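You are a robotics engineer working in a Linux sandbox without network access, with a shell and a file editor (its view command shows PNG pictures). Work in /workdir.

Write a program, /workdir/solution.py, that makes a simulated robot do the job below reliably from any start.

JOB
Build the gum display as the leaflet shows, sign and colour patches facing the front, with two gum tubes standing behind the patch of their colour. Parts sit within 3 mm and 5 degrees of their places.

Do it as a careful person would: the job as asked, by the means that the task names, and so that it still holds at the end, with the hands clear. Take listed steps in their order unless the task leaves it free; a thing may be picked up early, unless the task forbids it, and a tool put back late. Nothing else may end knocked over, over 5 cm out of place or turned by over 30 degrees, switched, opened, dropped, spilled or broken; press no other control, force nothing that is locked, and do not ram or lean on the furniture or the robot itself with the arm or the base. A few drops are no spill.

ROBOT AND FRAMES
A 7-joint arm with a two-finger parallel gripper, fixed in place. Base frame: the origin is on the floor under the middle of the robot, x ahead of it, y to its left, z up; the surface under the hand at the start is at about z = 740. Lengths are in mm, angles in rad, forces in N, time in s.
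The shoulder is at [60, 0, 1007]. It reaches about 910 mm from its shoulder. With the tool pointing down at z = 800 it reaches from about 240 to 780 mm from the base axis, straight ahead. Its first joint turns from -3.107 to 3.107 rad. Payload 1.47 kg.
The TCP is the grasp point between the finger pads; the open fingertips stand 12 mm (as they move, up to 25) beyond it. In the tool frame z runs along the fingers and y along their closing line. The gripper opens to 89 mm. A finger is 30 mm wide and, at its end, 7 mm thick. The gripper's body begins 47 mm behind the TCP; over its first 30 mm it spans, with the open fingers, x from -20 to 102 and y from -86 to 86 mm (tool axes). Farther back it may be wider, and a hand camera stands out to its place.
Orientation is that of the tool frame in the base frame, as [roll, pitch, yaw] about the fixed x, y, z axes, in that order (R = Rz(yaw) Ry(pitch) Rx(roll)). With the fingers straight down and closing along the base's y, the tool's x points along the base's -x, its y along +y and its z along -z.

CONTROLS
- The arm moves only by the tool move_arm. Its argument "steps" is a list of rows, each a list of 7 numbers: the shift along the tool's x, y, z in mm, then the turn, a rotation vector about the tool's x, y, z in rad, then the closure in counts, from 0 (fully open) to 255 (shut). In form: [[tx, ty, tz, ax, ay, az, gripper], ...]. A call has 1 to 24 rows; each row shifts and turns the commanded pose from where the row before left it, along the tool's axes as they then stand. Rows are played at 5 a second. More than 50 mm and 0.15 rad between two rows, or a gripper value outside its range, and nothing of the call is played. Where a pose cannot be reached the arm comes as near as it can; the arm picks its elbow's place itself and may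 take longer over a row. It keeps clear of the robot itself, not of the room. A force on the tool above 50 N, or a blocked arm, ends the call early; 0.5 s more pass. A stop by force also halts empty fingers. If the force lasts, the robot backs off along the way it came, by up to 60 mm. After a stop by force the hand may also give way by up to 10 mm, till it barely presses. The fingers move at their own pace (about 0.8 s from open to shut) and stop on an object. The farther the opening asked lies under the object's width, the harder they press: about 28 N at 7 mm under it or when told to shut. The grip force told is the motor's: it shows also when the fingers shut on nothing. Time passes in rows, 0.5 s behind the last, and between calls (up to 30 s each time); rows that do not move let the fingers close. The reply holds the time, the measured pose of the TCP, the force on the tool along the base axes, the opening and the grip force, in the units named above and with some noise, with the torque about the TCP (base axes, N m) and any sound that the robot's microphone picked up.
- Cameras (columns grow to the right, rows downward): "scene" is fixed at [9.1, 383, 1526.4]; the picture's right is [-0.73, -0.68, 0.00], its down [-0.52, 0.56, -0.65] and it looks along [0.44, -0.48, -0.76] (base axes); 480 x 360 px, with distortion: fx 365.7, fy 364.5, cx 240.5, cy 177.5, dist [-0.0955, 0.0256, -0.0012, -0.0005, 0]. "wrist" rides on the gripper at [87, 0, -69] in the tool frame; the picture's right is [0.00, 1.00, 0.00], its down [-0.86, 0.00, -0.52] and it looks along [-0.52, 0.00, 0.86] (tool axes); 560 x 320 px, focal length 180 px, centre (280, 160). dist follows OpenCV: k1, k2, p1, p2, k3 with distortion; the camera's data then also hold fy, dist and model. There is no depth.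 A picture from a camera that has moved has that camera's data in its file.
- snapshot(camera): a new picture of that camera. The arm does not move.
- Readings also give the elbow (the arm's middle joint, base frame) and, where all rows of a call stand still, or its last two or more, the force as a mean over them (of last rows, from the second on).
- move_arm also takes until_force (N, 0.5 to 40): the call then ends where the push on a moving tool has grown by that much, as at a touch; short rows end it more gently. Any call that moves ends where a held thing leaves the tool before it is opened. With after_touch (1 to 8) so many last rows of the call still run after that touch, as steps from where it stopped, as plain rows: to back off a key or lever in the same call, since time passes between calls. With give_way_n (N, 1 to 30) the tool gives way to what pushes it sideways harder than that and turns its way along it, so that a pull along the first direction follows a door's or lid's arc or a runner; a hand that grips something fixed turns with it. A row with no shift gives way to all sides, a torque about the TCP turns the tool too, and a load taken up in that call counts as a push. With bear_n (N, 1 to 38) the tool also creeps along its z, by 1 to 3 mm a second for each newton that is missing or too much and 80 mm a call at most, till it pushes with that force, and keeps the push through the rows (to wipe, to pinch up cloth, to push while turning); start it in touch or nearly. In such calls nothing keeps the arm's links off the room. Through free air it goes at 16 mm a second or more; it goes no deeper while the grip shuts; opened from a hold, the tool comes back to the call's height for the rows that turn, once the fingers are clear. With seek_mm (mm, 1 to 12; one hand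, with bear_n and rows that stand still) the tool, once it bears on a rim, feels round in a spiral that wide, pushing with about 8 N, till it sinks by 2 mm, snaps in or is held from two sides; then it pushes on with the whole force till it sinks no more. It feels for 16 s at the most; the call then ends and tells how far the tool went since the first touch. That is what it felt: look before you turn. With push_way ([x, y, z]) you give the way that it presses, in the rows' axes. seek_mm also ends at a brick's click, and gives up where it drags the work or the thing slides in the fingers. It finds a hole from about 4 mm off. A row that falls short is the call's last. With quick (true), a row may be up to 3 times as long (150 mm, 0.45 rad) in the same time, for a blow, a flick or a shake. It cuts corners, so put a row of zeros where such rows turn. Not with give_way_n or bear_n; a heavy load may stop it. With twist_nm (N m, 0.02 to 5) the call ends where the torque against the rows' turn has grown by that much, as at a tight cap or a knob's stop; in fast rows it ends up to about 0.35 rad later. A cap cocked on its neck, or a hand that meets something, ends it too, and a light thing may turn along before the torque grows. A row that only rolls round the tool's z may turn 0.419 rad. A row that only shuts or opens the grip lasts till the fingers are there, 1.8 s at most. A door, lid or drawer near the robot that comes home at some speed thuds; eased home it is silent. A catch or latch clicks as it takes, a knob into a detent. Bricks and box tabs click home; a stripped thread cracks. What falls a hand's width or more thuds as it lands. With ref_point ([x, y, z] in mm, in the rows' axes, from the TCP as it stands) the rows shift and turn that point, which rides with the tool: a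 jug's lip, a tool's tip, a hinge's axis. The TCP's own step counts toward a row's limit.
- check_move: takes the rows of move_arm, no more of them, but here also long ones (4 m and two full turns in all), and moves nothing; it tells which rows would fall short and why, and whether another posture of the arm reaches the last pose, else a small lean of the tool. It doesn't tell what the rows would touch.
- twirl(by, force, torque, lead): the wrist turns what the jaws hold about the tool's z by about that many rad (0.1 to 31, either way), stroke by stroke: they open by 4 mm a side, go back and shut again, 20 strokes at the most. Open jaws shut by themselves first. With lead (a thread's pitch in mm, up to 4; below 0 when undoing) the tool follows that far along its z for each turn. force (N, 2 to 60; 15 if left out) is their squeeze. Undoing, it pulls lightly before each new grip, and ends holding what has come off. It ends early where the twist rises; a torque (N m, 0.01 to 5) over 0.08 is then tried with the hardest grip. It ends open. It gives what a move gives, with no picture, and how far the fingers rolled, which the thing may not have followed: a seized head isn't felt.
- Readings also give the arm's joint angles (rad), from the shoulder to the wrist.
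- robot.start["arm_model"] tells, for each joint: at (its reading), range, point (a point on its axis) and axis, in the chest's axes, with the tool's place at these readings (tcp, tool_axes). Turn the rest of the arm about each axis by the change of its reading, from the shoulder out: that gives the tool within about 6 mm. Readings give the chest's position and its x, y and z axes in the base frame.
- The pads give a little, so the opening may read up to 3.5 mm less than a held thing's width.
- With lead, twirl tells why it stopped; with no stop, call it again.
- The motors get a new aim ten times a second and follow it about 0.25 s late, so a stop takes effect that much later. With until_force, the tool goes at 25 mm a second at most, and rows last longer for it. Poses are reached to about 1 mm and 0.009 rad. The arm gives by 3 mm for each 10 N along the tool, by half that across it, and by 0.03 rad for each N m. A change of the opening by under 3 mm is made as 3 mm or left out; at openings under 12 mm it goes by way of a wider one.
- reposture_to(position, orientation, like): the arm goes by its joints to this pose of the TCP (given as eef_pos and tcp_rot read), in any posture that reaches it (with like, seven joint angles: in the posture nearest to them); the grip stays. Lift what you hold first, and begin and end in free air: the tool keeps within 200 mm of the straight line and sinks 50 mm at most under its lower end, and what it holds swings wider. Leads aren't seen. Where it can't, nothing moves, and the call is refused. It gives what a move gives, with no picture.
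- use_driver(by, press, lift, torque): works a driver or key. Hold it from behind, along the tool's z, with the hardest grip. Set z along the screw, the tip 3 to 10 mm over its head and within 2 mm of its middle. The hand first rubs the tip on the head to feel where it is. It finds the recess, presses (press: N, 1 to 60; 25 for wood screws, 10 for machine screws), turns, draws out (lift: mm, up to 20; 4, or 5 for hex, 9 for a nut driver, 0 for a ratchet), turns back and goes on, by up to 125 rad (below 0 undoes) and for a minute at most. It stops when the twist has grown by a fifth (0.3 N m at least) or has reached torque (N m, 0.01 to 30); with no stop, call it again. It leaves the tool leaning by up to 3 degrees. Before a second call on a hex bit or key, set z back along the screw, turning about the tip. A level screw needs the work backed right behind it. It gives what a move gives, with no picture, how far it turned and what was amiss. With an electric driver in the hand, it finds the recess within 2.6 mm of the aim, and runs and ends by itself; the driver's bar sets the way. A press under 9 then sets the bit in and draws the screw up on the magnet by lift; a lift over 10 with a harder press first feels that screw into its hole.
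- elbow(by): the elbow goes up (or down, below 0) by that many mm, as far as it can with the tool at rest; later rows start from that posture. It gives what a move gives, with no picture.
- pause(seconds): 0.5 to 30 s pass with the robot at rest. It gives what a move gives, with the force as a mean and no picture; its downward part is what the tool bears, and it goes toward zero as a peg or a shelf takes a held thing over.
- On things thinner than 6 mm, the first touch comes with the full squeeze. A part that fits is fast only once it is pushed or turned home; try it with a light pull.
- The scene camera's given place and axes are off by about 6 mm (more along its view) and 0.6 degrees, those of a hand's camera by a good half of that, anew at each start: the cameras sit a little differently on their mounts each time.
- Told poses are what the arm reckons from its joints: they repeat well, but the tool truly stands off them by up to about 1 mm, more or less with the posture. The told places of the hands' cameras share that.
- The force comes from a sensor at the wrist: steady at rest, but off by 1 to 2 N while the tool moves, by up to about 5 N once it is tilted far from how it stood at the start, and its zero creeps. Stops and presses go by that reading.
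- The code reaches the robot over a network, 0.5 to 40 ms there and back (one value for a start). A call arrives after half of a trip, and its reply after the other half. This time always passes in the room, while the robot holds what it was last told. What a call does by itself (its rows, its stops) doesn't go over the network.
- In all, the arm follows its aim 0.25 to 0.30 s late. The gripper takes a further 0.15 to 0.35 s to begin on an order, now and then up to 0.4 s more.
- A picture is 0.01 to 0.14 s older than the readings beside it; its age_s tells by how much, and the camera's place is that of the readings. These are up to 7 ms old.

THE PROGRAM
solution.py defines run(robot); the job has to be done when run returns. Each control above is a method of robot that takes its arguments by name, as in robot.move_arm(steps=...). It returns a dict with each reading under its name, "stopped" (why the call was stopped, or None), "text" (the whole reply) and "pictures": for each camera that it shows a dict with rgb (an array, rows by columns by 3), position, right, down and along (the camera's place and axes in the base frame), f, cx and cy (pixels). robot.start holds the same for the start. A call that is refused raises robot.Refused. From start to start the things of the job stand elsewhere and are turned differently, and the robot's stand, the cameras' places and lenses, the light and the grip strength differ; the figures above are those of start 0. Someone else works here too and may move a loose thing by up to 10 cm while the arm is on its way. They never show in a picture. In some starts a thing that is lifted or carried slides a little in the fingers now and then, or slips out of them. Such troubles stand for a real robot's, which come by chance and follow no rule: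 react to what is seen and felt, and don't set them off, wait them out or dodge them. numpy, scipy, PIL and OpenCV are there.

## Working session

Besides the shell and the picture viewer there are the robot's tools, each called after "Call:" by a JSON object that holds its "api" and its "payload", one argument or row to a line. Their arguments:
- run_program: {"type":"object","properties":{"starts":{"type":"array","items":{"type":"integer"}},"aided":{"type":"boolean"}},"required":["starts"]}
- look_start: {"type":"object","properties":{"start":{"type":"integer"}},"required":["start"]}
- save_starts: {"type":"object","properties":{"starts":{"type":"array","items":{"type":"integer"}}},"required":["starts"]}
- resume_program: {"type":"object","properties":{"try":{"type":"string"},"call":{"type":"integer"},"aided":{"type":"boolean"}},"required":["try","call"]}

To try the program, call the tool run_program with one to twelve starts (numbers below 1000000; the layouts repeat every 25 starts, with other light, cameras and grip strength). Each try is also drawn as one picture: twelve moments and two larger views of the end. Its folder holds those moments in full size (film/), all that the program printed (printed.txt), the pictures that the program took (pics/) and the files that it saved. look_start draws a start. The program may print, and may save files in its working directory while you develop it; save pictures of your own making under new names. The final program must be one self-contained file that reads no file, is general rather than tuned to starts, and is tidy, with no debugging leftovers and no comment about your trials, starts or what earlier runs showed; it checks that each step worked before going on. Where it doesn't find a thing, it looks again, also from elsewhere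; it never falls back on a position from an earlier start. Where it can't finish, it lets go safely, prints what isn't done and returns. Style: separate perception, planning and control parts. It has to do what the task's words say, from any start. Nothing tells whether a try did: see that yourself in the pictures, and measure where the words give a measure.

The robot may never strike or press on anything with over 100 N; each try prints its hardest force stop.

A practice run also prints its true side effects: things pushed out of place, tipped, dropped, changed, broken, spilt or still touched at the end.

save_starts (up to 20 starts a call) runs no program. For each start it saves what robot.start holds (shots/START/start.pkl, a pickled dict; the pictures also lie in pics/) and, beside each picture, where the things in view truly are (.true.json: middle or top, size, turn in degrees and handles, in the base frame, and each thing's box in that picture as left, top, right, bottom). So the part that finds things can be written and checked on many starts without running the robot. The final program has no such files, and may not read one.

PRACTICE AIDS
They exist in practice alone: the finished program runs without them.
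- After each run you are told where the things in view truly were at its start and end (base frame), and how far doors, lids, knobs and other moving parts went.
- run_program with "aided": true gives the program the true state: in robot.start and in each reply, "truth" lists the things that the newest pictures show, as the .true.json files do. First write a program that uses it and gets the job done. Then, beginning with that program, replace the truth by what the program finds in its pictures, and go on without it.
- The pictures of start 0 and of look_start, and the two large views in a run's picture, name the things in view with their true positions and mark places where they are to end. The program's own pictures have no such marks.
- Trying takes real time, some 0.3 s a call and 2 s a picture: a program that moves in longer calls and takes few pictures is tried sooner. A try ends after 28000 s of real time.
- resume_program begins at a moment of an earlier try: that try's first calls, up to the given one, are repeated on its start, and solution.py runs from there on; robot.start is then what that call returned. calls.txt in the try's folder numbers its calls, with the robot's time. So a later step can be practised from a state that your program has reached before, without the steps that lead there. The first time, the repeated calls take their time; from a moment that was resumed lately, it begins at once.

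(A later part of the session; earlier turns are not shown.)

```bash
cd /workdir && cat src/d_plan.py
```

```text
# ======================================================================================
# Planning
# ======================================================================================

DOWN = np.diag([-1.0, 1.0, -1.0])
SHOULDER = np.array([60.0, 0.0, 1007.0])
WRIST_LENGTH, WRIST_OFFSET, WRIST_RADIUS = 247.0, 76.0, 70.0


def tool_turn(yaw, lean=0.0):
    """The tool pointing down with its camera looking towards the yaw; a lean lifts the camera."""
    return turn(Z * yaw) @ turn(Y * lean) @ DOWN


def tool_yaw(tool):
    return np.arctan2(-tool[0, 1], tool[1, 1])


def azimuth(frame):
    return np.arctan2(frame[1, 3], frame[0, 3])


def wrist_angle(tool):
    """Roughly where the last joint stands with the tool at this pose."""
    return wrapped(np.pi + azimuth(tool) - tool_yaw(tool))


def between(start, end, shares):
    """Poses on the straight way between two, with the turn that keeps the wrist off its stop."""
    spin = wrapped(azimuth(end) - azimuth(start)) + wrist_angle(start) - wrist_angle(end)
    rest = Rotation.from_matrix(start[:3, :3].T @ turn(-Z * spin) @ end[:3, :3]).as_rotvec()
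    return [pose(start[:3, 3] + share * (end[:3, 3] - start[:3, 3]),
                 turn(Z * spin * share) @ start[:3, :3] @ turn(rest * share)) for share in shares]


def way(start, end, stride, swing=0.14):
    """Even steps from one pose to another, none longer than the stride or the swing."""
    first = offset(start, between(start, end, [0.01])[0]) * 100
    count = int(max(np.linalg.norm(first[:3]) / stride, 1.1 * np.linalg.norm(first[3:]) / swing)) + 1
    shares = np.arange(1, count + 1) / count
    if count > 2 and stride > 15:
        shares = np.r_[0.25 / count, 0.9 / count, (np.arange(1, count - 1) + 0.8) / count, 1 - 0.3 / count, 1]
    return between(start, end, shares)


def way_out(tool):
    """The most upward direction that runs between the fingers."""
    return unit(Z - tool[2, 1] * tool[:3, 1])


def clear_of_bench(tool, opening, display):
    """Whether the hand keeps off the mat, and off the leaflet that leans back behind the display."""
    x, _, z = carry(inverse(display), hand(tool, opening).corners).T + [[0], [0], [BASE_HEIGHT]]
    return z.min() > 0 and z.max() > 170 and (x < 145 + 0.5 * z).all()


def route(start, end, load, bodies, floor):
    """Up, across and down, high enough for the load (bodies in the tool's frame) to pass over all."""
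    corners = np.vstack([body.corners for body in load])
    hang = max(-(corners @ tool[2, :3]).min() for tool in between(start, end, np.linspace(0, 1, 7)))
    span = end[:2, 3] - start[:2, 3]
    for body in bodies:
        points = carry(body.pose, body.shape.skin[::7]) - [*start[:2, 3], 0]
        share = np.clip(points[:, :2] @ span / (span @ span + 1), 0, 1)
        if (np.linalg.norm(points[:, :2] - share[:, None] * span, axis=1) < 130).any():
            floor = max(floor, body.corners[:, 2].max())
    rises = [floor + 35 + hang - tool[2, 3] for tool in (start, end)]
    return [shifted(tool, Z * rise) for tool, rise in zip((start, end), rises) if rise > 1] + [end]


@dataclass
class Step:
    """A part and its place in the display."""
    name: str
    place: tuple
    entry: float           # over the place, where the part first meets its neighbours
    play: float = 0.0      # how far from the place it may come to stand; 0 if it is held there
    shortfall: float = 6.0  # within this height over the place it may be let go
    slot: bool = False     # whether it goes into a slot that is hardly longer than its foot

    @property
    def shape(self):
        return SHAPES[self.name]

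    @property
    def goal(self):
        return pose(self.place)

    @property
    def mouth(self):
        return self.place + self.entry * Z

    @cached_property
    def body(self):
        return Body(self.name, self.shape, self.goal, max(-self.place[2], 0) + 1)

    def holds(self, part, display):
        """Whether the part stands in this place, or so nearly that it only needs to be set right."""
        miss = carry(inverse(display), part.position) - self.place
        return part.pose[2, 2] > 0.9992 and (np.abs(miss) < (self.play + 2, self.play + 2, 5)).all()


def building_steps():
    sides, overlap = (-1, 1), FORK_DEPTH + SIGN_NOTCH
    return [*(Step("side panel", (0, side * SLOT_Y, -SLOT_DEPTH), SLOT_DEPTH, slot=True) for side in sides),
            Step("step block", (WALL_PITCH / 2, 0, 0), 26),
            Step("tall wall", (WALL_PITCH, 0, 0), 81),
            Step("medium wall", (0, 0, 0), 66),
            Step("low wall", (-WALL_PITCH, 0, 0), 52),
            *(Step("lane divider", (0, lane * LANE_PITCH, DIVIDER_LEVEL), 74 - DIVIDER_LEVEL) for lane in (1, 0, -1)),
            *(Step("sign post", (POST_X, side * POST_Y, -SOCKET_DEPTH), SOCKET_DEPTH) for side in sides),
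            Step("header sign", (POST_X, 0, POST_HEIGHT - SOCKET_DEPTH - overlap), overlap, shortfall=24)]


def stocking_steps(colours):
    """The back row, then the front row; colours are those of the patches from left to right."""
    return [Step(f"{colour} gum tube", (x, y, z), 80 - z, play=3, shortfall=20)
            for x, z in ((WALL_PITCH / 2, STEP_HEIGHT), (-WALL_PITCH / 2, 0)) for colour, y in zip(colours, LANES)]


@dataclass
class Grip:
    """The ways to take a standing part from above, best first."""
    axis: int       # of the part, along which the fingers close
    spots: tuple    # along the top: on a lopsided part to its back, else towards the camera's side
    depths: tuple   # of the fingertips under the top
    leans: tuple = (0.0, 0.15, -0.15, 0.3, -0.3, 0.45)
    rolls: tuple = (0.0,)  # a roll tips the hand towards one finger
    spins: tuple = (0.0,)  # about a round part, to put the fingers in the corners between its neighbours
    berth: float = 4.0     # between each finger and the part on the way to it
    gap: float = 4.0       # the same when it is let go


GRIPS = {
    "panel": Grip(1, (5, 24), (32, 26, 20)),
    "block": Grip(0, (0, 15, -15), (22, 16, 11, 4.5), berth=3.5),
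    "wall": Grip(0, (0, 24, -24), (30, 24, 18)),
    "divider": Grip(1, (24, -24), (26, 20, 15)),
    "post": Grip(1, (0,), (40, 30), gap=3),
    "sign": Grip(0, (0, 24), (34, 26, 20), berth=5, gap=5),
    "tube": Grip(1, (-5, 0, 5), (20, 16, 13, 11, 9, 7), (0.2, 0.35, 0.0), spins=(0.75, 0.6, 0.45, 0.0, -0.75), gap=2),
}
SLANTED = dict(leans=(0.0,), spins=(0.0,), rolls=(0.2, -0.2, 0.3, -0.3, 0.4, -0.4))  # for a tight spot
SHALLOW = dict(spots=(0,), depths=(7, 5), leans=(0.0,), spins=(np.pi / 4, -np.pi / 4, 0.0), berth=2.0)  # for between neighbours
TOUCHING = dict(depths=(0,), berth=0.0)  # for pressing on the top
STAGES = [(-25, 0, 0)] + [(x, y, -BASE_HEIGHT) for x in (-125, -160, -195) for y in (0, -70, -140, -210)]
STAGE_FRONT = -250.0  # things are put down for a while on the base, or on the mat between it and this line


@dataclass(eq=False)
class Grasp:
    part: Body
    hold: np.ndarray  # the tool's pose in the part's frame
    width: float
    depth: float
    berth: float = 5.0
    gap: float = 5.0
    slouch: np.ndarray = field(default_factory=pose)  # how a leaning part lies till the closing fingers right it

    @property
    def tool(self):
        return self.part.pose @ self.hold

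    @property
    def above(self):
        """The tool's pose on its way to the grasp, with the fingertips well over the part."""
        direction = way_out(self.tool)
        return shifted(self.tool, direction * max(55, (self.part.corners[:, 2].max() + 45 - self.tool[2, 3]) / direction[2]))

    @property
    def opening(self):
        return self.width + 2 * self.berth

    @property
    def release(self):
        return self.width + 2 * self.gap


def top_grasps(part, grip):
    """The grip's ways to take the part, each with a cost."""
    width = part.shape.size[grip.axis]
    for picks in product(*map(enumerate, (grip.spots, grip.depths, grip.leans, grip.rolls, grip.spins, (0, np.pi)))):
        ranks, (along, depth, lean, roll, spin, side) = zip(*picks)
        if roll and depth < width / 2 * abs(roll) + 4:
            continue
        yaw = spin + side + np.pi / 2 * (1 + grip.axis)
        spot = along * (X if part.shape.period > np.pi else tool_turn(yaw)[:, 0])
        spot[2] = part.shape.top(spot[None])[0] - depth
        hold = pose(spot, tool_turn(yaw, lean) @ turn(X * roll)) @ pose(-Z * fingertip(width))
        yield np.dot(ranks, (1.5, 1.2, 1, 0.5, 0.3, 0.1)), Grasp(part, hold, width, depth, grip.berth, grip.gap)


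def spun(grasp):
    """The grasp itself or, on a round part, the same grasp from all sides, each with a cost."""
    part = grasp.part
    if part.shape.period:
        return [(0, grasp)]
    easiest = azimuth(part.pose) + np.pi - tool_yaw(grasp.tool)
    return [(0.3 * abs(spin), replace(grasp, part=part.at(part.pose @ upright((0, 0, 0), easiest + spin))))
            for spin in np.linspace(-2, 2, 9)]


def hand_room(tool, opening, bodies):
    """The room round the hand on its way down to the pose; none if the wrist can't turn so."""
    if abs(wrist_angle(tool)) > 2.5:
        return 0.0
    return clearance(hand(tool, opening), bodies, np.outer((0, 12, 30, 55, 85), way_out(tool)))


def crowding(room):
    return max(4.5 - room, 0) ** 2 / 5


def cheapest_first(options):
    return sorted(options, key=lambda option: option[0])


def nearby(bodies, point, distance=260):
    return [body for body in bodies if np.linalg.norm(body.position[:2] - point[:2]) < distance]


def in_sight(tool, mount, bodies):
    """Whether the hand camera sees the place between the fingers."""
    eye, middle = (tool @ mount)[:3, 3], tool[None, :3, 3]
    return not any(body.shape.hull.blocks(carry(inverse(body.pose), eye), carry(inverse(body.pose), middle), 2)[0]
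                   for body in bodies)


def roomy_moves(part, grip, goal, others, mount):
    """Pairs of a grasp and the goal that leave the hand room where the part stands and at its goal, best first."""
    here, there = nearby(others, part.position), nearby(others, goal[:3, 3])
    fitting, options = [], []
    for cost, grasp in top_grasps(part, grip):
        tool = goal @ grasp.hold
        room = hand_room(tool, grasp.release, there)
        if room > 1 and in_sight(tool, mount, there) and clearance(hand(grasp.tool, grasp.opening), [part]) > 1.5:
            fitting.append((cost + crowding(room), grasp))
            grasp.rooms = room  #DEV
    for cost, plain in cheapest_first(fitting)[:None if part.shape.period else 25]:
        for spin_cost, grasp in spun(plain):
            if (room := hand_room(grasp.tool, grasp.opening, here)) > 1:
                options.append((cost + spin_cost + crowding(room), grasp))
                grasp.rooms = np.array([np.ravel(plain.rooms)[0], room])  #DEV
    return [(grasp, goal) for _, grasp in cheapest_first(options)]


def grasps_in_place(part, grip, others):
    """The grasps that leave the hand room on a part that is to stay where it is, best first."""
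    options = [(cost + crowding(room), grasp) for cost, grasp in top_grasps(part, grip)
               if (room := hand_room(grasp.tool, grasp.opening, others)) > 0.3]
    return [grasp for _, grasp in cheapest_first(options)]


def side_grasp(part, spot, axes, floor, berth):
    """The deepest grasp through the spot that keeps the fingers above the floor, with its area of contact."""
    hull = part.shape.hull
    entry = hull.span(spot[None], axes[:, 2])[0][0]
    tip = pose(spot + axes[:, 2] * min(8, entry + 30), axes)
    for settled in (False, True):
        enter, leave = hull.span(carry(tip, PAD), axes[:, 1])
        met = leave - enter > 2
        if met.sum() < 15 or leave[met].max() - enter[met].min() > FULL_OPENING - 8:
            return None, 0
        near, far = enter[met].min(), leave[met].max()
        hold = tip @ pose((0, (near + far) / 2, -fingertip(far - near)))
        grasp = Grasp(part, hold, far - near, 30, berth=min(berth, (FULL_OPENING - far + near) / 2))
        if settled:
            return grasp, met.sum()
        lowest = min(hand(grasp.tool, grasp.opening).corners[:, 2].min() - 0.8,
                     hand(grasp.tool, grasp.width).corners[:, 2].min() - 0.5)
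        tip = tip @ pose(Z * max(floor - lowest, 0) / grasp.tool[2, 2])


def side_grasps(part, floor, berth=5.0):
    """Ways to take a part that lies anyhow, across either of its short sides, each with a cost.

    A plate that lies a little tilted is also pinched with the fingers level."""
    shape, up = part.shape, part.pose[2, :3]
    first, second, length = np.eye(3)[np.argsort(shape.size)]
    frames = [(first, second, length), (second, first, length)]
    if shape.thin and 0.01 < abs(up @ second) < 0.35:
        level = turn(unit(np.cross(second, up)) * -np.arcsin(up @ second))
        frames.append((level @ second, level @ first, level @ length))
    for (closing, third, lengthwise), share, angle, side in product(frames, np.linspace(-1, 1, 5),
                                                                    np.arange(24) * np.pi / 12, (-1, 1)):
        inward = np.cos(angle) * third + np.sin(angle) * lengthwise
        if up @ inward < -0.55 and (shape.period or closing[1]):
            along = share * (shape.size @ length / 2 - 20)
            axes = np.c_[np.cross(side * closing, inward), side * closing, inward]
            grasp, area = side_grasp(part, shape.middle + along * length, axes, floor, berth)
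            if grasp:
                yield (40 + 2 * abs(along)) / area, grasp


def righting_grasps(part, floor):
    """Grasps by the faces of a leaning plate that turn it up about its lowest edge as the fingers close."""
    slouch, corners = np.arcsin(part.face[2]), part.corners
    axis, pivot = unit(np.cross(Z, part.face)), corners[corners[:, 2].argmin()]
    reach = np.linalg.norm(np.cross(corners - pivot, axis), axis=1).max()
    for angle in (0.2, 0.35, 0.5):
        if angle < slouch + 0.1 and slouch < 1.3:
            righted = part.at(swung(part.pose, pivot, axis * angle))
            for cost, grasp in side_grasps(righted, floor, 4 + reach * np.sin(angle)):
                pad = inverse(part.pose) @ grasp.tool @ pose(Z * fingertip(grasp.opening))
                enter, leave = part.shape.hull.span(carry(pad, PAD), pad[:3, 1])
                if grasp.width < THICKNESS + 1 and (caught := (leave > enter).sum()) > 80:
                    yield cost + 2 * angle + 100 / caught, replace(grasp, slouch=inverse(righted.pose) @ part.pose)


@dataclass
class Tipping:
    """A way to stand up a plate that lies flat: the flank of the shut fingers pushes its foot
    against the side of the base or a rack, and then takes its top edge up in an arc."""
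    tool: np.ndarray  # on the floor, a little behind the top edge
    way: np.ndarray   # of the push
    run: float        # from there till the foot meets the side
    radius: float

    def outward(self, angle):
        return np.sin(angle) * Z - np.cos(angle) * self.way

    def shift(self, angle):
        """From the start of the arc to the given angle of the plate."""
        return self.radius * (self.outward(angle) + self.way)


def tippings(part, others, display):
    """The ways to tip up the part, if it is a plate that lies flat with its foot close before a firm side."""
    shape, way = part.shape, unit(-part.pose[:3, 2] * (1, 1, 0))
    if not shape.thin or part.face[2] < 0.995:
        return
    foot = carry(part.pose, np.outer(np.linspace(-0.5, 0.5, 21), shape.size * (shape.size == shape.size.max())))
    runs = np.full((2, len(foot)), 99.0)  # from along the foot to loose things, and to firm ones
    for body in others:
        enter, leave = body.shape.hull.span(carry(inverse(body.pose), foot), way @ body.pose[:3, :3])
        firm = int(body.name == "base" or body.name.startswith("rack"))
        runs[firm] = np.minimum(runs[firm], np.where((enter < leave) & (leave > 0), enter, 99))
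    run, radius = runs[1, 9:12].max(), shape.top(np.zeros((1, 3)))[0]
    if -8 < run < min(45, runs[0].min() - 3, runs[1].min() + 6):
        for side in (1, -1):
            tips = part.position - way * (radius + 25)
            tips[2] = part.corners[:, 2].min() + fingertip(0)
            tipping = Tipping(pose(tips, tool_turn(np.arctan2(*side * way[1::-1]))), way, run + 10, radius)
            shifts = [3 * Z] + [3 * Z + (run + 5) * way + tipping.shift(angle) for angle in (0.5, 1, 1.5)]
            if all(arm_room(shifted(tipping.tool, shift), 0, others, display) > 2 for shift in shifts):
                yield tipping


def tipping_places(part, racks, things, display):
    """Poses for a plate, flat on the mat, from which it can be tipped up."""
    normal = part.face @ part.pose[:3, :3]
    attitude = np.array([Z, np.cross(normal, Z), normal]).round()  # with its own z along x, and the same face up
    for body, yaw, along in product(racks + things[:1], np.arange(4) * np.pi / 2, (0, -12, 12)):
        frame = upright((*body.centre[:2], display[2, 3] - BASE_HEIGHT), heading(body.pose) + yaw)
        spot = (carry(inverse(frame), body.corners)[:, 0].max() + 24, along, part.shape.size.min() / 2)
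        lying = part.at(frame @ pose(spot, attitude))
        if (carry(inverse(display), lying.centre)[0] > STAGE_FRONT + 30 and clearance(lying, things + racks) > 3
                and any(tippings(lying, things + racks, display))):
            yield lying.pose


def wrist_joint(tool):
    """About where the arm's sixth joint is: behind the tool, and beside it towards the forearm."""
    along = tool[:3, 2]
    swing = turn(unit(np.cross(-Z, along)) * np.arccos(np.clip(-along[2], -1, 1)))
    return tool[:3, 3] - WRIST_LENGTH * along - WRIST_OFFSET * swing @ turn(Z * azimuth(tool)) @ X


def strain(tool):
    """A cost for how far the tool is from pointing down, and the wrist from a handy distance to the shoulder."""
    distance = np.linalg.norm(wrist_joint(tool) - SHOULDER)
    return np.arccos(np.clip(-tool[2, 2], -1, 1)) ** 2 + (max(220 - distance, distance - 590, 0) / 40) ** 2


def arm_room(tool, opening, bodies, display):
    """The room round a hand that may be slanted far, and round the wrist behind it."""
    joint = wrist_joint(tool)
    if not clear_of_bench(tool, opening, display) or joint[2] < display[2, 3] + WRIST_RADIUS:
        return 0.0
    gaps = [body.shape.box.distance(carry(inverse(body.pose), [joint]))[0] - WRIST_RADIUS for body in bodies]
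    corners = hand(tool, opening).corners
    gaps += [body.shape.hull.distance(carry(inverse(body.pose), corners)).min() for body in bodies]
    return min(gaps + [hand_room(tool, opening, nearby(bodies, tool[:3, 3], 400))])


def resting_poses(part, racks, things, display):
    """Free poses for the part outside the display, each with a cost.

    Upright is best. Next comes a half-way stop: on another side or, for a plate, where it can be tipped up.
    Last, as it lies."""
    slots = [rack.pose @ spin for rack in racks if rack.kind == part.kind for spin in (pose(), HALF_TURN)]
    stages = [display @ upright(stage, yaw) for stage in STAGES for yaw in np.arange(8) * np.pi / 4]
    options = [(0, slot, pose()) for slot in slots] + [(0.5, stage, pose()) for stage in stages]
    if not part.stands and part.shape.thin:
        yield from ((50, place) for place in tipping_places(part, racks, things, display))
    elif not part.stands:
        quarters = [part.shape.turned(np.eye(3)[GRIPS[part.kind].axis] * side * np.pi / 2) for side in (-1, 1)]
        lying = pose((0, 0, 0), turn(levelling(part.pose)) @ part.pose[:3, :3]) @ pose(-part.shape.middle)
        options += [(50, stage, quarter) for stage in stages for quarter in quarters
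                    if abs(quarter[2, :3] @ part.pose[2, :3]) < 0.7]
        options += [(100, stage, lying) for stage in stages]
    for cost, home, attitude in options:
        body = part.at(home @ attitude)
        body = part.at(shifted(body.pose, Z * (home[2, 3] - body.corners[:, 2].min())))
        others = things if any(home is slot for slot in slots) else things + racks
        distance = np.linalg.norm(body.centre - part.centre)
        if carry(inverse(display), body.corners)[:, 0].min() > STAGE_FRONT and (distance > 20 or not part.stands):
            if clearance(body, others, [6 * Z]) > 3:
                yield cost + distance / 300 + (30 - clearance(body, others, [30 * Z], 30)) / 15, body.pose


def homeward_moves(part, goals, others, display):
    """Pairs of a grasp and one of the goals for a part that has fallen or stands in a tight spot, best first."""
    lowest, levels = part.corners[:, 2].min(), display[2, 3] - BASE_HEIGHT + LEVELS
    floors = [levels[levels < lowest + 3].max(initial=lowest)]
    floors += [top for body in others if lowest + 3 < (top := body.corners[:, 2].max()) < part.corners[:, 2].max() - 4
               and clearance(part, [body]) < 15][:1]
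    grasps, options = [grasp for floor in floors for grasp in side_grasps(part, floor)], []
    if part.shape.thin:
        grasps += [grasp for floor in floors for grasp in righting_grasps(part, floor)]
    if part.stands:
        grasps += top_grasps(part, replace(GRIPS[part.kind], **SLANTED))
        grasps = [(cost + spin_cost, grasp) for cost, plain in grasps for spin_cost, grasp in spun(plain)]
    for cost, grasp in grasps:
        room = arm_room(grasp.tool, grasp.opening, others, display)
        if room > 0.3 and hand_room(grasp.tool, grasp.opening, [part]) > 2:
            cost += strain(grasp.tool) + 0.3 * crowding(room)
            options += [(cost + goal_cost + strain(goal @ grasp.hold), grasp, goal)
                        for goal_cost, goal in goals if (goal @ grasp.hold)[2, 2] < 0.05]
    for _, grasp, goal in cheapest_first(options):
        if arm_room(goal @ grasp.hold, grasp.opening, others, display) > 4:
            yield grasp, goal


def feet(held, tool):
    """The lowest corners of a held part's box with the tool at that pose, in the tool's frame."""
    corners = carry(held.pose, held.shape.box.corners)
    return corners[np.argsort(corners @ tool[2, :3])[:4]]


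def foot_line(held, tool):
    """The middle of a held part's foot with the tool at that pose, and its longer side, away from the camera."""
    corners = carry(tool, feet(held, tool))
    side = sorted(corners - corners[0], key=np.linalg.norm)[2]
    return corners.mean(axis=0), -side if side @ tool[:3, 0] > 0 else side
```

```bash
cd /workdir && cat src/e_arm.py src/f_bench.py
```

```text
# ======================================================================================
# Control
# ======================================================================================

SHUT = 255
OPENINGS, CLOSURES = (0, 11.9, 22.7, 36.7, 54, 72.1, FULL_OPENING), (SHUT, 220, 190, 150, 100, 50, 0)
PARKING_LEVEL = 1080.0
PLAIN_POSTURE = (-0.3, 0.0, 2.0, 0.0, 1.4, 0.0)  # of all joints but the first


def closure_for(opening):
    return float(np.interp(opening, OPENINGS, CLOSURES))


def opening_for(closure):
    return float(np.interp(closure, CLOSURES[::-1], OPENINGS[::-1]))


def nearest_on(path, tool):
    """The pose on the path that the tool has got to; the tool's own if it has left the path."""
    poses = [nudged(before, share * offset(before, after))
             for before, after in zip(path, path[1:]) for share in np.linspace(0, 1, 11)]
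    misses = [separation(tool, other) for other in poses]
    return poses[np.argmin(misses)] if min(misses) < 2.5 else tool


class Arm:
    """Moves the tool along paths of poses and keeps track of what it was told."""

    def __init__(self, robot):
        self.robot = robot
        self.reading = robot.start
        self.aim = self.tool
        self.closure = closure_for(self.opening)
        self.grip_width = 0.0  # of what the fingers hold

    @property
    def tool(self):
        return pose(self.reading["eef_pos"], Rotation.from_euler("xyz", self.reading["tcp_rot"]).as_matrix())

    @property
    def opening(self):
        return self.reading["gripper_width"]

    def order(self, control, **arguments):
        try:
            return control(**arguments)
        except self.robot.Refused as refusal:
            raise Setback(f"the robot refused an order: {refusal}") from refusal

    def rows(self, path):
        """Rows for the path, rounded as the robot takes them, and the poses that they lead through."""
        rows, poses = [], [self.aim]
        for target in path:
            twist = offset(poses[-1], target)
            twist = np.r_[twist[:3].round(1), twist[3:].round(3)]
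            rows.append([*map(float, twist), self.closure])
            poses.append(nudged(poses[-1], twist))
        return rows, poses

    def play(self, path, **options):
        """Follows the path; False if it was stopped on the way."""
        for first in range(0, len(path), 24):
            rows, poses = self.rows(path[first:first + 24])
            self.reading = self.order(self.robot.move_arm, steps=rows, **options)
            stopped = self.reading["stopped"]
            log_reading(self)  #DEV
            stopped = stopped or separation(self.tool, poses[-1]) > 20
            self.aim = nearest_on(poses, self.tool) if stopped else poses[-1]
            if self.opening < 0.5 * self.grip_width:
                self.grip_width = 0.0
                raise Setback("it slipped out of the fingers")
            if stopped:
                return False
        return True

    def reaches(self, *poses):
        """Whether the tool can go to these poses, one after another, with some reach to spare."""
        path, poses = [], tuple(shifted(target, 4 * unit(target[:3, 3] * (1, 1, 0))) for target in poses)
        for before, after in zip((self.aim,) + poses, poses):
            path += between(before, after, (1 / 3, 2 / 3, 1))
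        with suppress(Setback):
            return "every row is in reach" in self.order(self.robot.check_move, steps=self.rows(path)[0])["text"]
        return False

    def unwind(self):
        """Goes high over the bench and takes a plain posture there, with all joints far from their ends."""
        angle, rise = azimuth(self.aim), Z * max(PARKING_LEVEL - self.aim[2, 3], 0)
        share = next((share for share in (1, 0.6, 0.3) if self.reaches(shifted(self.aim, share * rise))), 0)
        inward = turn(Z * angle) @ X * -120 * (share < 1)  # a stretched arm has to draw in on its way up
        self.move(shifted(self.aim, share * rise), shifted(self.aim, rise + inward))
        rotation = Rotation.from_matrix(tool_turn(angle + np.pi)).as_euler("xyz")
        position = turn(Z * angle) @ (420, 0, PARKING_LEVEL)
        with suppress(Setback):
            self.reading = self.order(self.robot.reposture_to, position=position.tolist(), orientation=rotation.tolist(),
                                      like=[float(angle), *PLAIN_POSTURE])
        note("unwound", self.reading["joint angles"], self.reading["stopped"])  #DEV
        self.aim = self.tool

    def path(self, poses, stride):
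        return [stop for before, after in zip((self.aim,) + poses, poses) for stop in way(before, after, stride)]

    def move(self, *poses, stride=42.0):
        """Goes through free air by way of the poses and comes to rest at the last."""
        if not self.play(self.path(poses, stride) + [poses[-1]] * 2):
            nearly = [index for index, via in enumerate(poses[:-1]) if separation(self.tool, via) < 20]
            if nearly and not self.reading["stopped"]:  # a pose on the way lay just out of reach
                return self.move(*poses[nearly[-1] + 1:], stride=stride)
            setback = Bump("the arm met something") if self.reading["stopped"] else OutOfReach("the arm fell short")
            self.rest(4)
            raise setback
        error = offset(self.tool, poses[-1])
        if np.linalg.norm(error[:3]) > 1.3 or np.abs(error[3:]).max() > 0.009:
            note("move error", error * [1, 1, 1, 1e3, 1e3, 1e3])  #DEV
            self.aim = self.tool
            self.play(self.path(poses[-1:], stride) + [poses[-1]] * 2)

    def feel(self, *poses, stride=2.0, force=4.0):
        """Goes slowly by way of the poses till the tool touches something; False if it did."""
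        return self.play(self.path(poses, stride), until_force=force)

    def shift(self, shift, stride=2.0, force=4.0):
        """Feels its way straight along the shift."""
        return self.feel(shifted(self.aim, shift), stride=stride, force=force)

    def snug_up(self, direction, most):
        """Creeps along the direction, a mm at a time, till something pushes back; False if nothing does."""
        self.rest()
        unloaded = np.array(self.reading["force"])
        for _ in range(most):
            self.play([shifted(self.aim, direction)] * 2)
            note("   snug", self.tool[:3, 3] @ direction, (unloaded - self.reading["force"]) @ direction, self.reading["force"])  #DEV
            if (unloaded - self.reading["force"]) @ direction > 2:
                return True
        return False

    def seek(self):
        """Pushes down on what the tool rests on and feels round for a way in."""
        self.play([self.aim] * 2, bear_n=8, seek_mm=4, push_way=[*map(float, -self.aim[2, :3])])
        self.aim = self.tool

    def bear(self, path, direction, force):
        """Follows the path while the tool keeps pushing along the direction."""
        self.play(path, bear_n=force, push_way=[*map(float, direction @ self.aim[:3, :3])])
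        self.aim = self.tool

    def rest(self, rows=2):
        self.play([self.aim] * rows)

    def open_to(self, opening):
        self.closure, self.grip_width = closure_for(opening), 0.0
        self.rest(3)
        note("   opened", opening, self.opening, np.array(self.reading["joint angles"]))  #DEV

    def grip(self, width):
        """Shuts the fingers; False if they did not stop on something of that width."""
        self.closure = SHUT
        self.rest(3)
        note("   closed", self.opening, self.reading["finger_force"], self.reading["force"])  #DEV
        if abs(self.opening - width) > 0.15 * width + 1:
            return False
        self.grip_width = width
        return True

    def line_up(self, goal, points):
        """Brings points that ride with the tool as near to their level place as the motors' steps allow."""
        best, least = None, np.inf
        for _ in range(4):
            tool = self.tool
            misses = (carry(goal, points) - carry(tool, points))[:, :2]
            worst = np.linalg.norm(misses, axis=1).max()
            if worst < least:
                best, least = self.aim, worst
            if least < 0.5:
                return
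            spin = turn(Z * 0.7 * wrapped(tool_yaw(goal) - tool_yaw(tool)))
            self.play([pose(self.aim[:3, 3] + [*0.7 * misses.mean(axis=0), 0], spin @ self.aim[:3, :3])] * 3)
        note("   line up", least)  #DEV
        self.play([best] * 3)


# ======================================================================================
# The job: keeping track of the bench
# ======================================================================================

MAT_LEVEL = 747.0
ROUND = (((-2, 0.1), (-1.2, 0.25), (-2.2, -0.3)), ((0, 0.5), (0, 0.65)),  # four stances, with some to fall back on
         ((0, 0.0), (0, 0.15), (0.8, 0.5)), ((2, 0.1), (1.2, 0.25), (2.2, -0.3)))
KIT = [step.name for step in building_steps() + stocking_steps(FLAVOURS)]


def kit_without(bodies):
    names = list(KIT)
    for body in bodies:
        names.remove(body.name)
    return names


class Bench:
    """What is known of the bench, and the looking by which it is kept up to date."""

    def __init__(self, robot, arm):
        self.robot, self.arm = robot, arm
        self.mount = inverse(arm.tool) @ told_place(robot.start["pictures"]["wrist"])
        self.grey = None
        self.display = None
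        self.base = Body("base", BASE, pose(), -5)
        self.built = []    # the parts that are in place, in the display's frame
        self.loose, self.racks = [], []
        self.held = None   # the part in the fingers, in the tool's frame
        self.stray = None  # a part that has left the fingers and not been seen since, where it is thought to be

    @property
    def mat(self):
        return self.display[2, 3] - BASE_HEIGHT

    def assembly(self):
        return [] if self.display is None else moved([self.base] + self.built, pose(), self.display)

    def things(self, but=None):
        return [body for body in self.assembly() + self.loose + [self.stray] if body and body is not but]

    def obstacles(self, but=None):
        return self.things(but) + self.racks

    def way_to(self, start, end, held, but=None):
        load = [hand(pose(), FULL_OPENING)] + [held] * bool(held)
        return route(start, end, load, self.things(but), MAT_LEVEL + 85)

    def travel(self, end):
        self.arm.move(*self.way_to(self.arm.aim, end, self.held))

    # Taking pictures

    def snap(self):
        picture = self.robot.snapshot(camera="wrist")["pictures"]["wrist"]
        keep(self)  #DEV
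        tool = self.arm.tool
        return View(picture, tool @ self.mount, hand(tool, self.arm.opening, wedged=False), self.grey)

    def look(self, target, distance, stances):
        """A view of the target from the first stance (yaw and lean) that the arm can take, or None."""
        for share, (yaw, lean) in product((1, 1.25), stances):
            camera = tool_turn(yaw, lean) @ self.mount[:3, :3]
            tool = pose(target - share * distance * camera[:, 2], camera) @ inverse(self.mount)
            opening = opening_for(self.arm.closure)
            if ((self.display is None or clear_of_bench(tool, opening, self.display))
                    and hand_room(tool, opening, self.obstacles()) > 12
                    and self.arm.reaches(*self.way_to(self.arm.aim, tool, self.held))):
                with suppress(OutOfReach):
                    self.travel(tool)
                    return self.snap()
                self.arm.unwind()
        return None

    def look_down(self, target, distance):
        yaw = np.arctan2(target[1], target[0]) if self.display is None else heading(self.display)
        return self.look(target, distance, [(yaw + np.pi + spin, lean) for spin in (0, 1.2, -1.2) for lean in (0.4, 0.15)])

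    def look_at_front(self, frame, point, distance):
        stances = [(heading(frame) + spin, lean) for lean in (0, -0.25) for spin in (0.7, -0.7, 0, 1.0, -1.0)]
        return self.look(carry(frame, point), distance, stances)

    def look_round(self, target):
        """Views of the target from several sides."""
        self.arm.closure = closure_for(FULL_OPENING)
        yaw = np.arctan2(target[1], target[0]) + np.pi
        views = [self.look(target, 270, [(yaw + spin, lean) for spin, lean in stances]) for stances in ROUND]
        return [view for view in views if view]

    # Finding the display

    def spot_base(self, target):
        """The rough pose of the base, but for a half turn, if it lies near the target."""
        view = self.look_down(target, 410)
        guesses = Chart([view], target, 300, cell=3).candidates(BASE, target[2], 3) if view else []
        fits = [locate([view], self.base.at(guess), [], 12, 4) for guess in guesses]
        note("base", [(round(float(f.support), 2), f.count) for f in fits])  #DEV
        return max(fits, key=lambda result: result.count, default=None)

    def find_display(self):
        """Looks where the scene camera sees a likely base, then all over the bench."""
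        level = MAT_LEVEL + BASE_HEIGHT
        picture = self.robot.snapshot(camera="scene")["pictures"]["scene"]
        chart = Chart([View(picture, told_place(picture))], 350 * X, 600, cell=5)
        targets = [guess[:3, 3] for guess in chart.candidates(BASE, level, 1)]
        targets += [turn(Z * angle) @ (520, 0, level) for angle in (0, 0.6, -0.6, 1.2, -1.2, 1.8, -1.8)]
        for target in targets:
            best = self.spot_base(target)
            if best and best.support > 0.6 and best.count > 80 and self.measure_display(best.pose):
                return
        raise Trouble("the display's base was not found")

    def measure_display(self, rough):
        """Looks at the base from all sides, which also tells how the camera sits on the hand."""
        sightings, views = [], []
        for yaw, lean in ((np.pi, 0.4), (np.pi / 2, 0.4), (np.pi / 2, 0), (np.pi, 0), (-np.pi / 2, 0), (-np.pi / 2, 0.4)):
            view = self.look(carry(rough, 10 * X), 275 - 70 * lean, [(heading(rough) + yaw, lean)])
            if not view:
                continue
            if not sightings:
                turns = [locate([view], self.base.at(guess), [], 9, 4) for guess in (rough, rough @ BASE_TURNED)]
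                note("turns", [(round(float(f.support), 2), f.count) for f in turns])  #DEV
                rough = max(turns, key=lambda result: result.count).pose
            near = locate([view], self.base.at(rough), [], 9, 4).pose
            seen = fit([view], [self.base.at(near)], [], near, np.repeat([10, 0.03], 3))
            if seen.support > 0.6:
                sightings.append((view.hand.pose, seen))
                views.append(view)
        if len(sightings) < 4:
            return False
        self.grey = mat_colour(views, rough)
        self.mount, self.display = calibrate(sightings, self.mount, rough)
        note("display", self.display[:3, 3], np.degrees(heading(self.display)), "grey", self.grey)  #DEV
        return True

    def track(self, view, point):
        """Sets the display's pose by this view, most exactly at the given point of it; False if it isn't seen."""
        bodies = self.assembly()
        scenery = self.things()[len(bodies):] + moved([self.held] * bool(self.held), pose(), view.hand.pose)
        shifts, yaws = np.linspace(-10, 10, 17), np.linspace(-0.04, 0.04, 9)
        starts = self.display, search([view], bodies, scenery, self.display, {0: shifts, 1: shifts, 5: yaws}, 20)
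        spread = (4, 4, 2, 0.005, 0.005, 0.015)
        result = max((fit([view], bodies, scenery, self.display, spread, start, (3, 2, 1.2)) for start in starts),
                     key=lambda result: result.count)
        seen, known = carry(result.pose, point), carry(self.display, point)
        seen += (seen - view.eye) * (known - seen)[2] / (seen - view.eye)[2]
        note("   display", (seen - known) @ self.display[:3, :3], wrapped(heading(result.pose) - heading(self.display)) * 1e3, result.support, result.count)  #DEV
        if result.support > 0.5:
            self.display = upright(seen, heading(result.pose)) @ pose(-point)
        return result.support > 0.5

    def find_display_again(self):
        """Looks for the display from above when it is not where it was."""
        former, best = self.display, self.spot_base(self.display[:3, 3])
        view = self.snap()
        for guess in [former] + ([best.pose, best.pose @ BASE_TURNED] if best else []):
            self.display = upright((*guess[:2, 3], former[2, 3]), heading(guess))
            if abs(wrapped(heading(guess) - heading(former))) < 1.5 and self.track(view, np.zeros(3)):
                return
        self.display = former
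        raise Setback("the display was not found again")

    # Finding the parts

    def add_loose(self, part):
        """Notes a part that was found; one that looks the same from behind is taken to face the front."""
        if part.stands and part.shape.period < 4 and part.pose[:3, 0] @ self.display[:3, 0] < 0:
            part.pose = part.pose @ HALF_TURN
        note("found", part.name, offset(self.display, part.pose) * [1, 1, 1, 57.3, 57.3, 57.3], part.centre)  #DEV
        self.loose.append(part)

    def survey(self, spots, distance):
        """Looks down at the spots and adds the standing parts that aren't known yet, the tallest first."""
        views = [view for spot in spots if (view := self.look_down(spot, distance))]
        middle = np.mean(spots, axis=0)
        chart = Chart(views, middle, np.abs(spots - middle).max() + 140)
        for name in sorted(kit_without(self.built + self.loose), key=lambda name: -SHAPES[name].size[2]):
            if views and (part := chart.find(name, self.mat, self.things())):
                self.add_loose(part)
                self.racks += [rack_under(part, self.mat)] * (part.sunk > 2)

    def survey_bench(self, stagger=0.0):
        """Surveys the bench in lines across the display; a stagger puts them between the first ones."""
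        columns = np.arange(-270 - 90 * stagger, 361 + 90 * stagger - 90, 180)
        lines = [[(x + 65 * stagger, y, 30) for y in columns[::(-1) ** row]] for row, x in enumerate((20, -110, -240))]
        self.survey(carry(self.display, np.vstack(lines)), 265 - 35 * stagger)

    def search_near(self, former, point):
        """Looks round the point for a part that may lie in any way, and adds it; False if it isn't there."""
        for _ in range(2):
            views = self.look_round(np.array([*point[:2], max(point[2], self.mat + 30)]))
            part = views and find_fallen(views, former, self.obstacles(self.stray), np.array([*point[:2], self.mat]))
            if not part:
                return False
            point, last_point = part.centre, point
            if np.linalg.norm((point - last_point)[:2]) < 70:
                break
        self.add_loose(replace(part, sunk=footing(part.name)[1] if part.stands else -1))
        return True

    def search_everywhere(self, former):
        """Searches the bench for a part that may lie in any way, nearest to its former place first."""
        spots = carry(self.display, [(x, y, 0) for x in (20, -170) for y in (-400, -200, 0, 200, 400)])
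        spots = sorted(spots, key=lambda spot: np.linalg.norm(spot - former.centre))
        return any(self.search_near(former, spot) for spot in spots)

    def find_stray(self):
        if self.stray and not self.search_near(self.stray, self.stray.centre):
            self.search_everywhere(self.stray)
        self.stray = None

    def find(self, name, point):
        """The loose part of that name nearest to the point, a fallen one first; looks again if none is known."""
        searches = (lambda: None, lambda: self.survey_bench(1), self.survey_bench,
                    lambda: self.search_everywhere(Body(name, SHAPES[name], pose(point))))
        for look_again in searches:
            look_again()
            if parts := [body for body in self.loose if body.name == name]:
                return min(parts, key=lambda body: (body.stands, np.linalg.norm(body.position - point)))
        raise Missing(f"no {name} was found")

    def read_front(self, part, height, read):
        """Looks at the part's faces in turn till one can be read, and takes that one as its front."""
        for distance in (210, 210, 260, 260):
            view = self.look_at_front(part.pose, height * Z, distance)
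            if view and (reading := read(view, part, self.things(part))):
                return reading
            part.pose = part.pose @ HALF_TURN
        return None

    # Checking

    def sight(self, view, body):
        """The fit of a body that should rest where it was last seen."""
        frame = upright(body.position, tool_yaw(view.hand.pose))
        span = np.linalg.norm((body.corners - body.position)[:, :2], axis=1).max()
        spread = (1.5, 1.5, 0.1, 0.002, 0.002, min(1.5 / span, 0.03) if body.shape.period or not body.stands else 1e-4)
        result = fit([view], [body], self.things(body), frame, spread, reaches=(4, 2.5, 1.5))
        note("   see", body.name, offset(frame, result.pose) * [1, 1, 1, 1e3, 1e3, 1e3], result.support, result.count, result.expected, SHARES)  #DEV
        return replace(result, pose=moved([body], frame, result.pose)[0].pose)

    def confirm(self, part):
        """Checks that the part and its free-standing neighbours are where they were; finds them again if not."""
        view = self.snap()
        seen = self.sight(view, part)
        gone = [part] * (seen.support < (0.55 if part.stands else 0.4))
        for body in nearby(self.loose, part.position, 190):
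            if body is not part and body.sunk < 2:
                result = self.sight(view, body)
                gone += [body] * (result.expected > 25 and result.support < 0.3)
        part.pose = seen.pose
        for body in gone:
            note("gone", body.name, body.position)  #DEV
            self.loose.remove(body)
            count = len(self.loose)
            if body.stands:
                self.survey(np.array([*body.position[:2], self.mat + 50]) + extruded(circle(75, 4), 2, 0), 250)
            if len(self.loose) == count:
                self.search_near(body, body.centre)
        return not gone

    def sight_held(self, view, held, slack):
        """A held part as this view shows it, in the tool's frame; it may be off along the pads by the slack."""
        tool = view.hand.pose
        body = held.at(tool @ held.pose)
        frame = upright(body.position, tool_yaw(tool))
        length = np.abs((body.corners - body.position) @ frame[:3, 0]).max()
        result = fit([view], [body], self.things(), frame, (slack, 1, 0.1, 0.004, 0.06 / length, 0.006),
                     reaches=(4, 2.5, 1.5, 1.2))
        note("   held", offset(frame, result.pose) * [1, 1, 1, 1e3, 1e3, 1e3], result.support, result.count)  #DEV
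        return moved([body], frame, inverse(tool) @ result.pose)[0]

    def sight_placed(self, step):
        """Whether the part that was let go shows at its goal, and how far beside it."""
        view = None
        if step.body.kind == "sign":
            view = self.look_at_front(self.display, step.mouth, 260)
        elif step.body.kind == "tube":
            view = self.look_down(carry(self.display, step.place + TUBE_HEIGHT * Z), 200)
        view = view or self.snap()
        self.track(view, step.mouth)
        self.stray = body = step.body.at(self.display @ step.goal)
        spread = (*[max(step.play, 0.5)] * 2, 0.5, 0.005, 0.005, 0.005 * bool(step.shape.period) + 1e-4)
        result = fit([view], [body], self.things(body), body.pose, spread, reaches=(4, 2.5, 1.5))
        note("   placed", offset(body.pose, result.pose) * [1, 1, 1, 1e3, 1e3, 1e3], result.support, result.count, SHARES)  #DEV
        return result.support > 0.5, offset(body.pose, result.pose)[:2] * bool(step.play)
```

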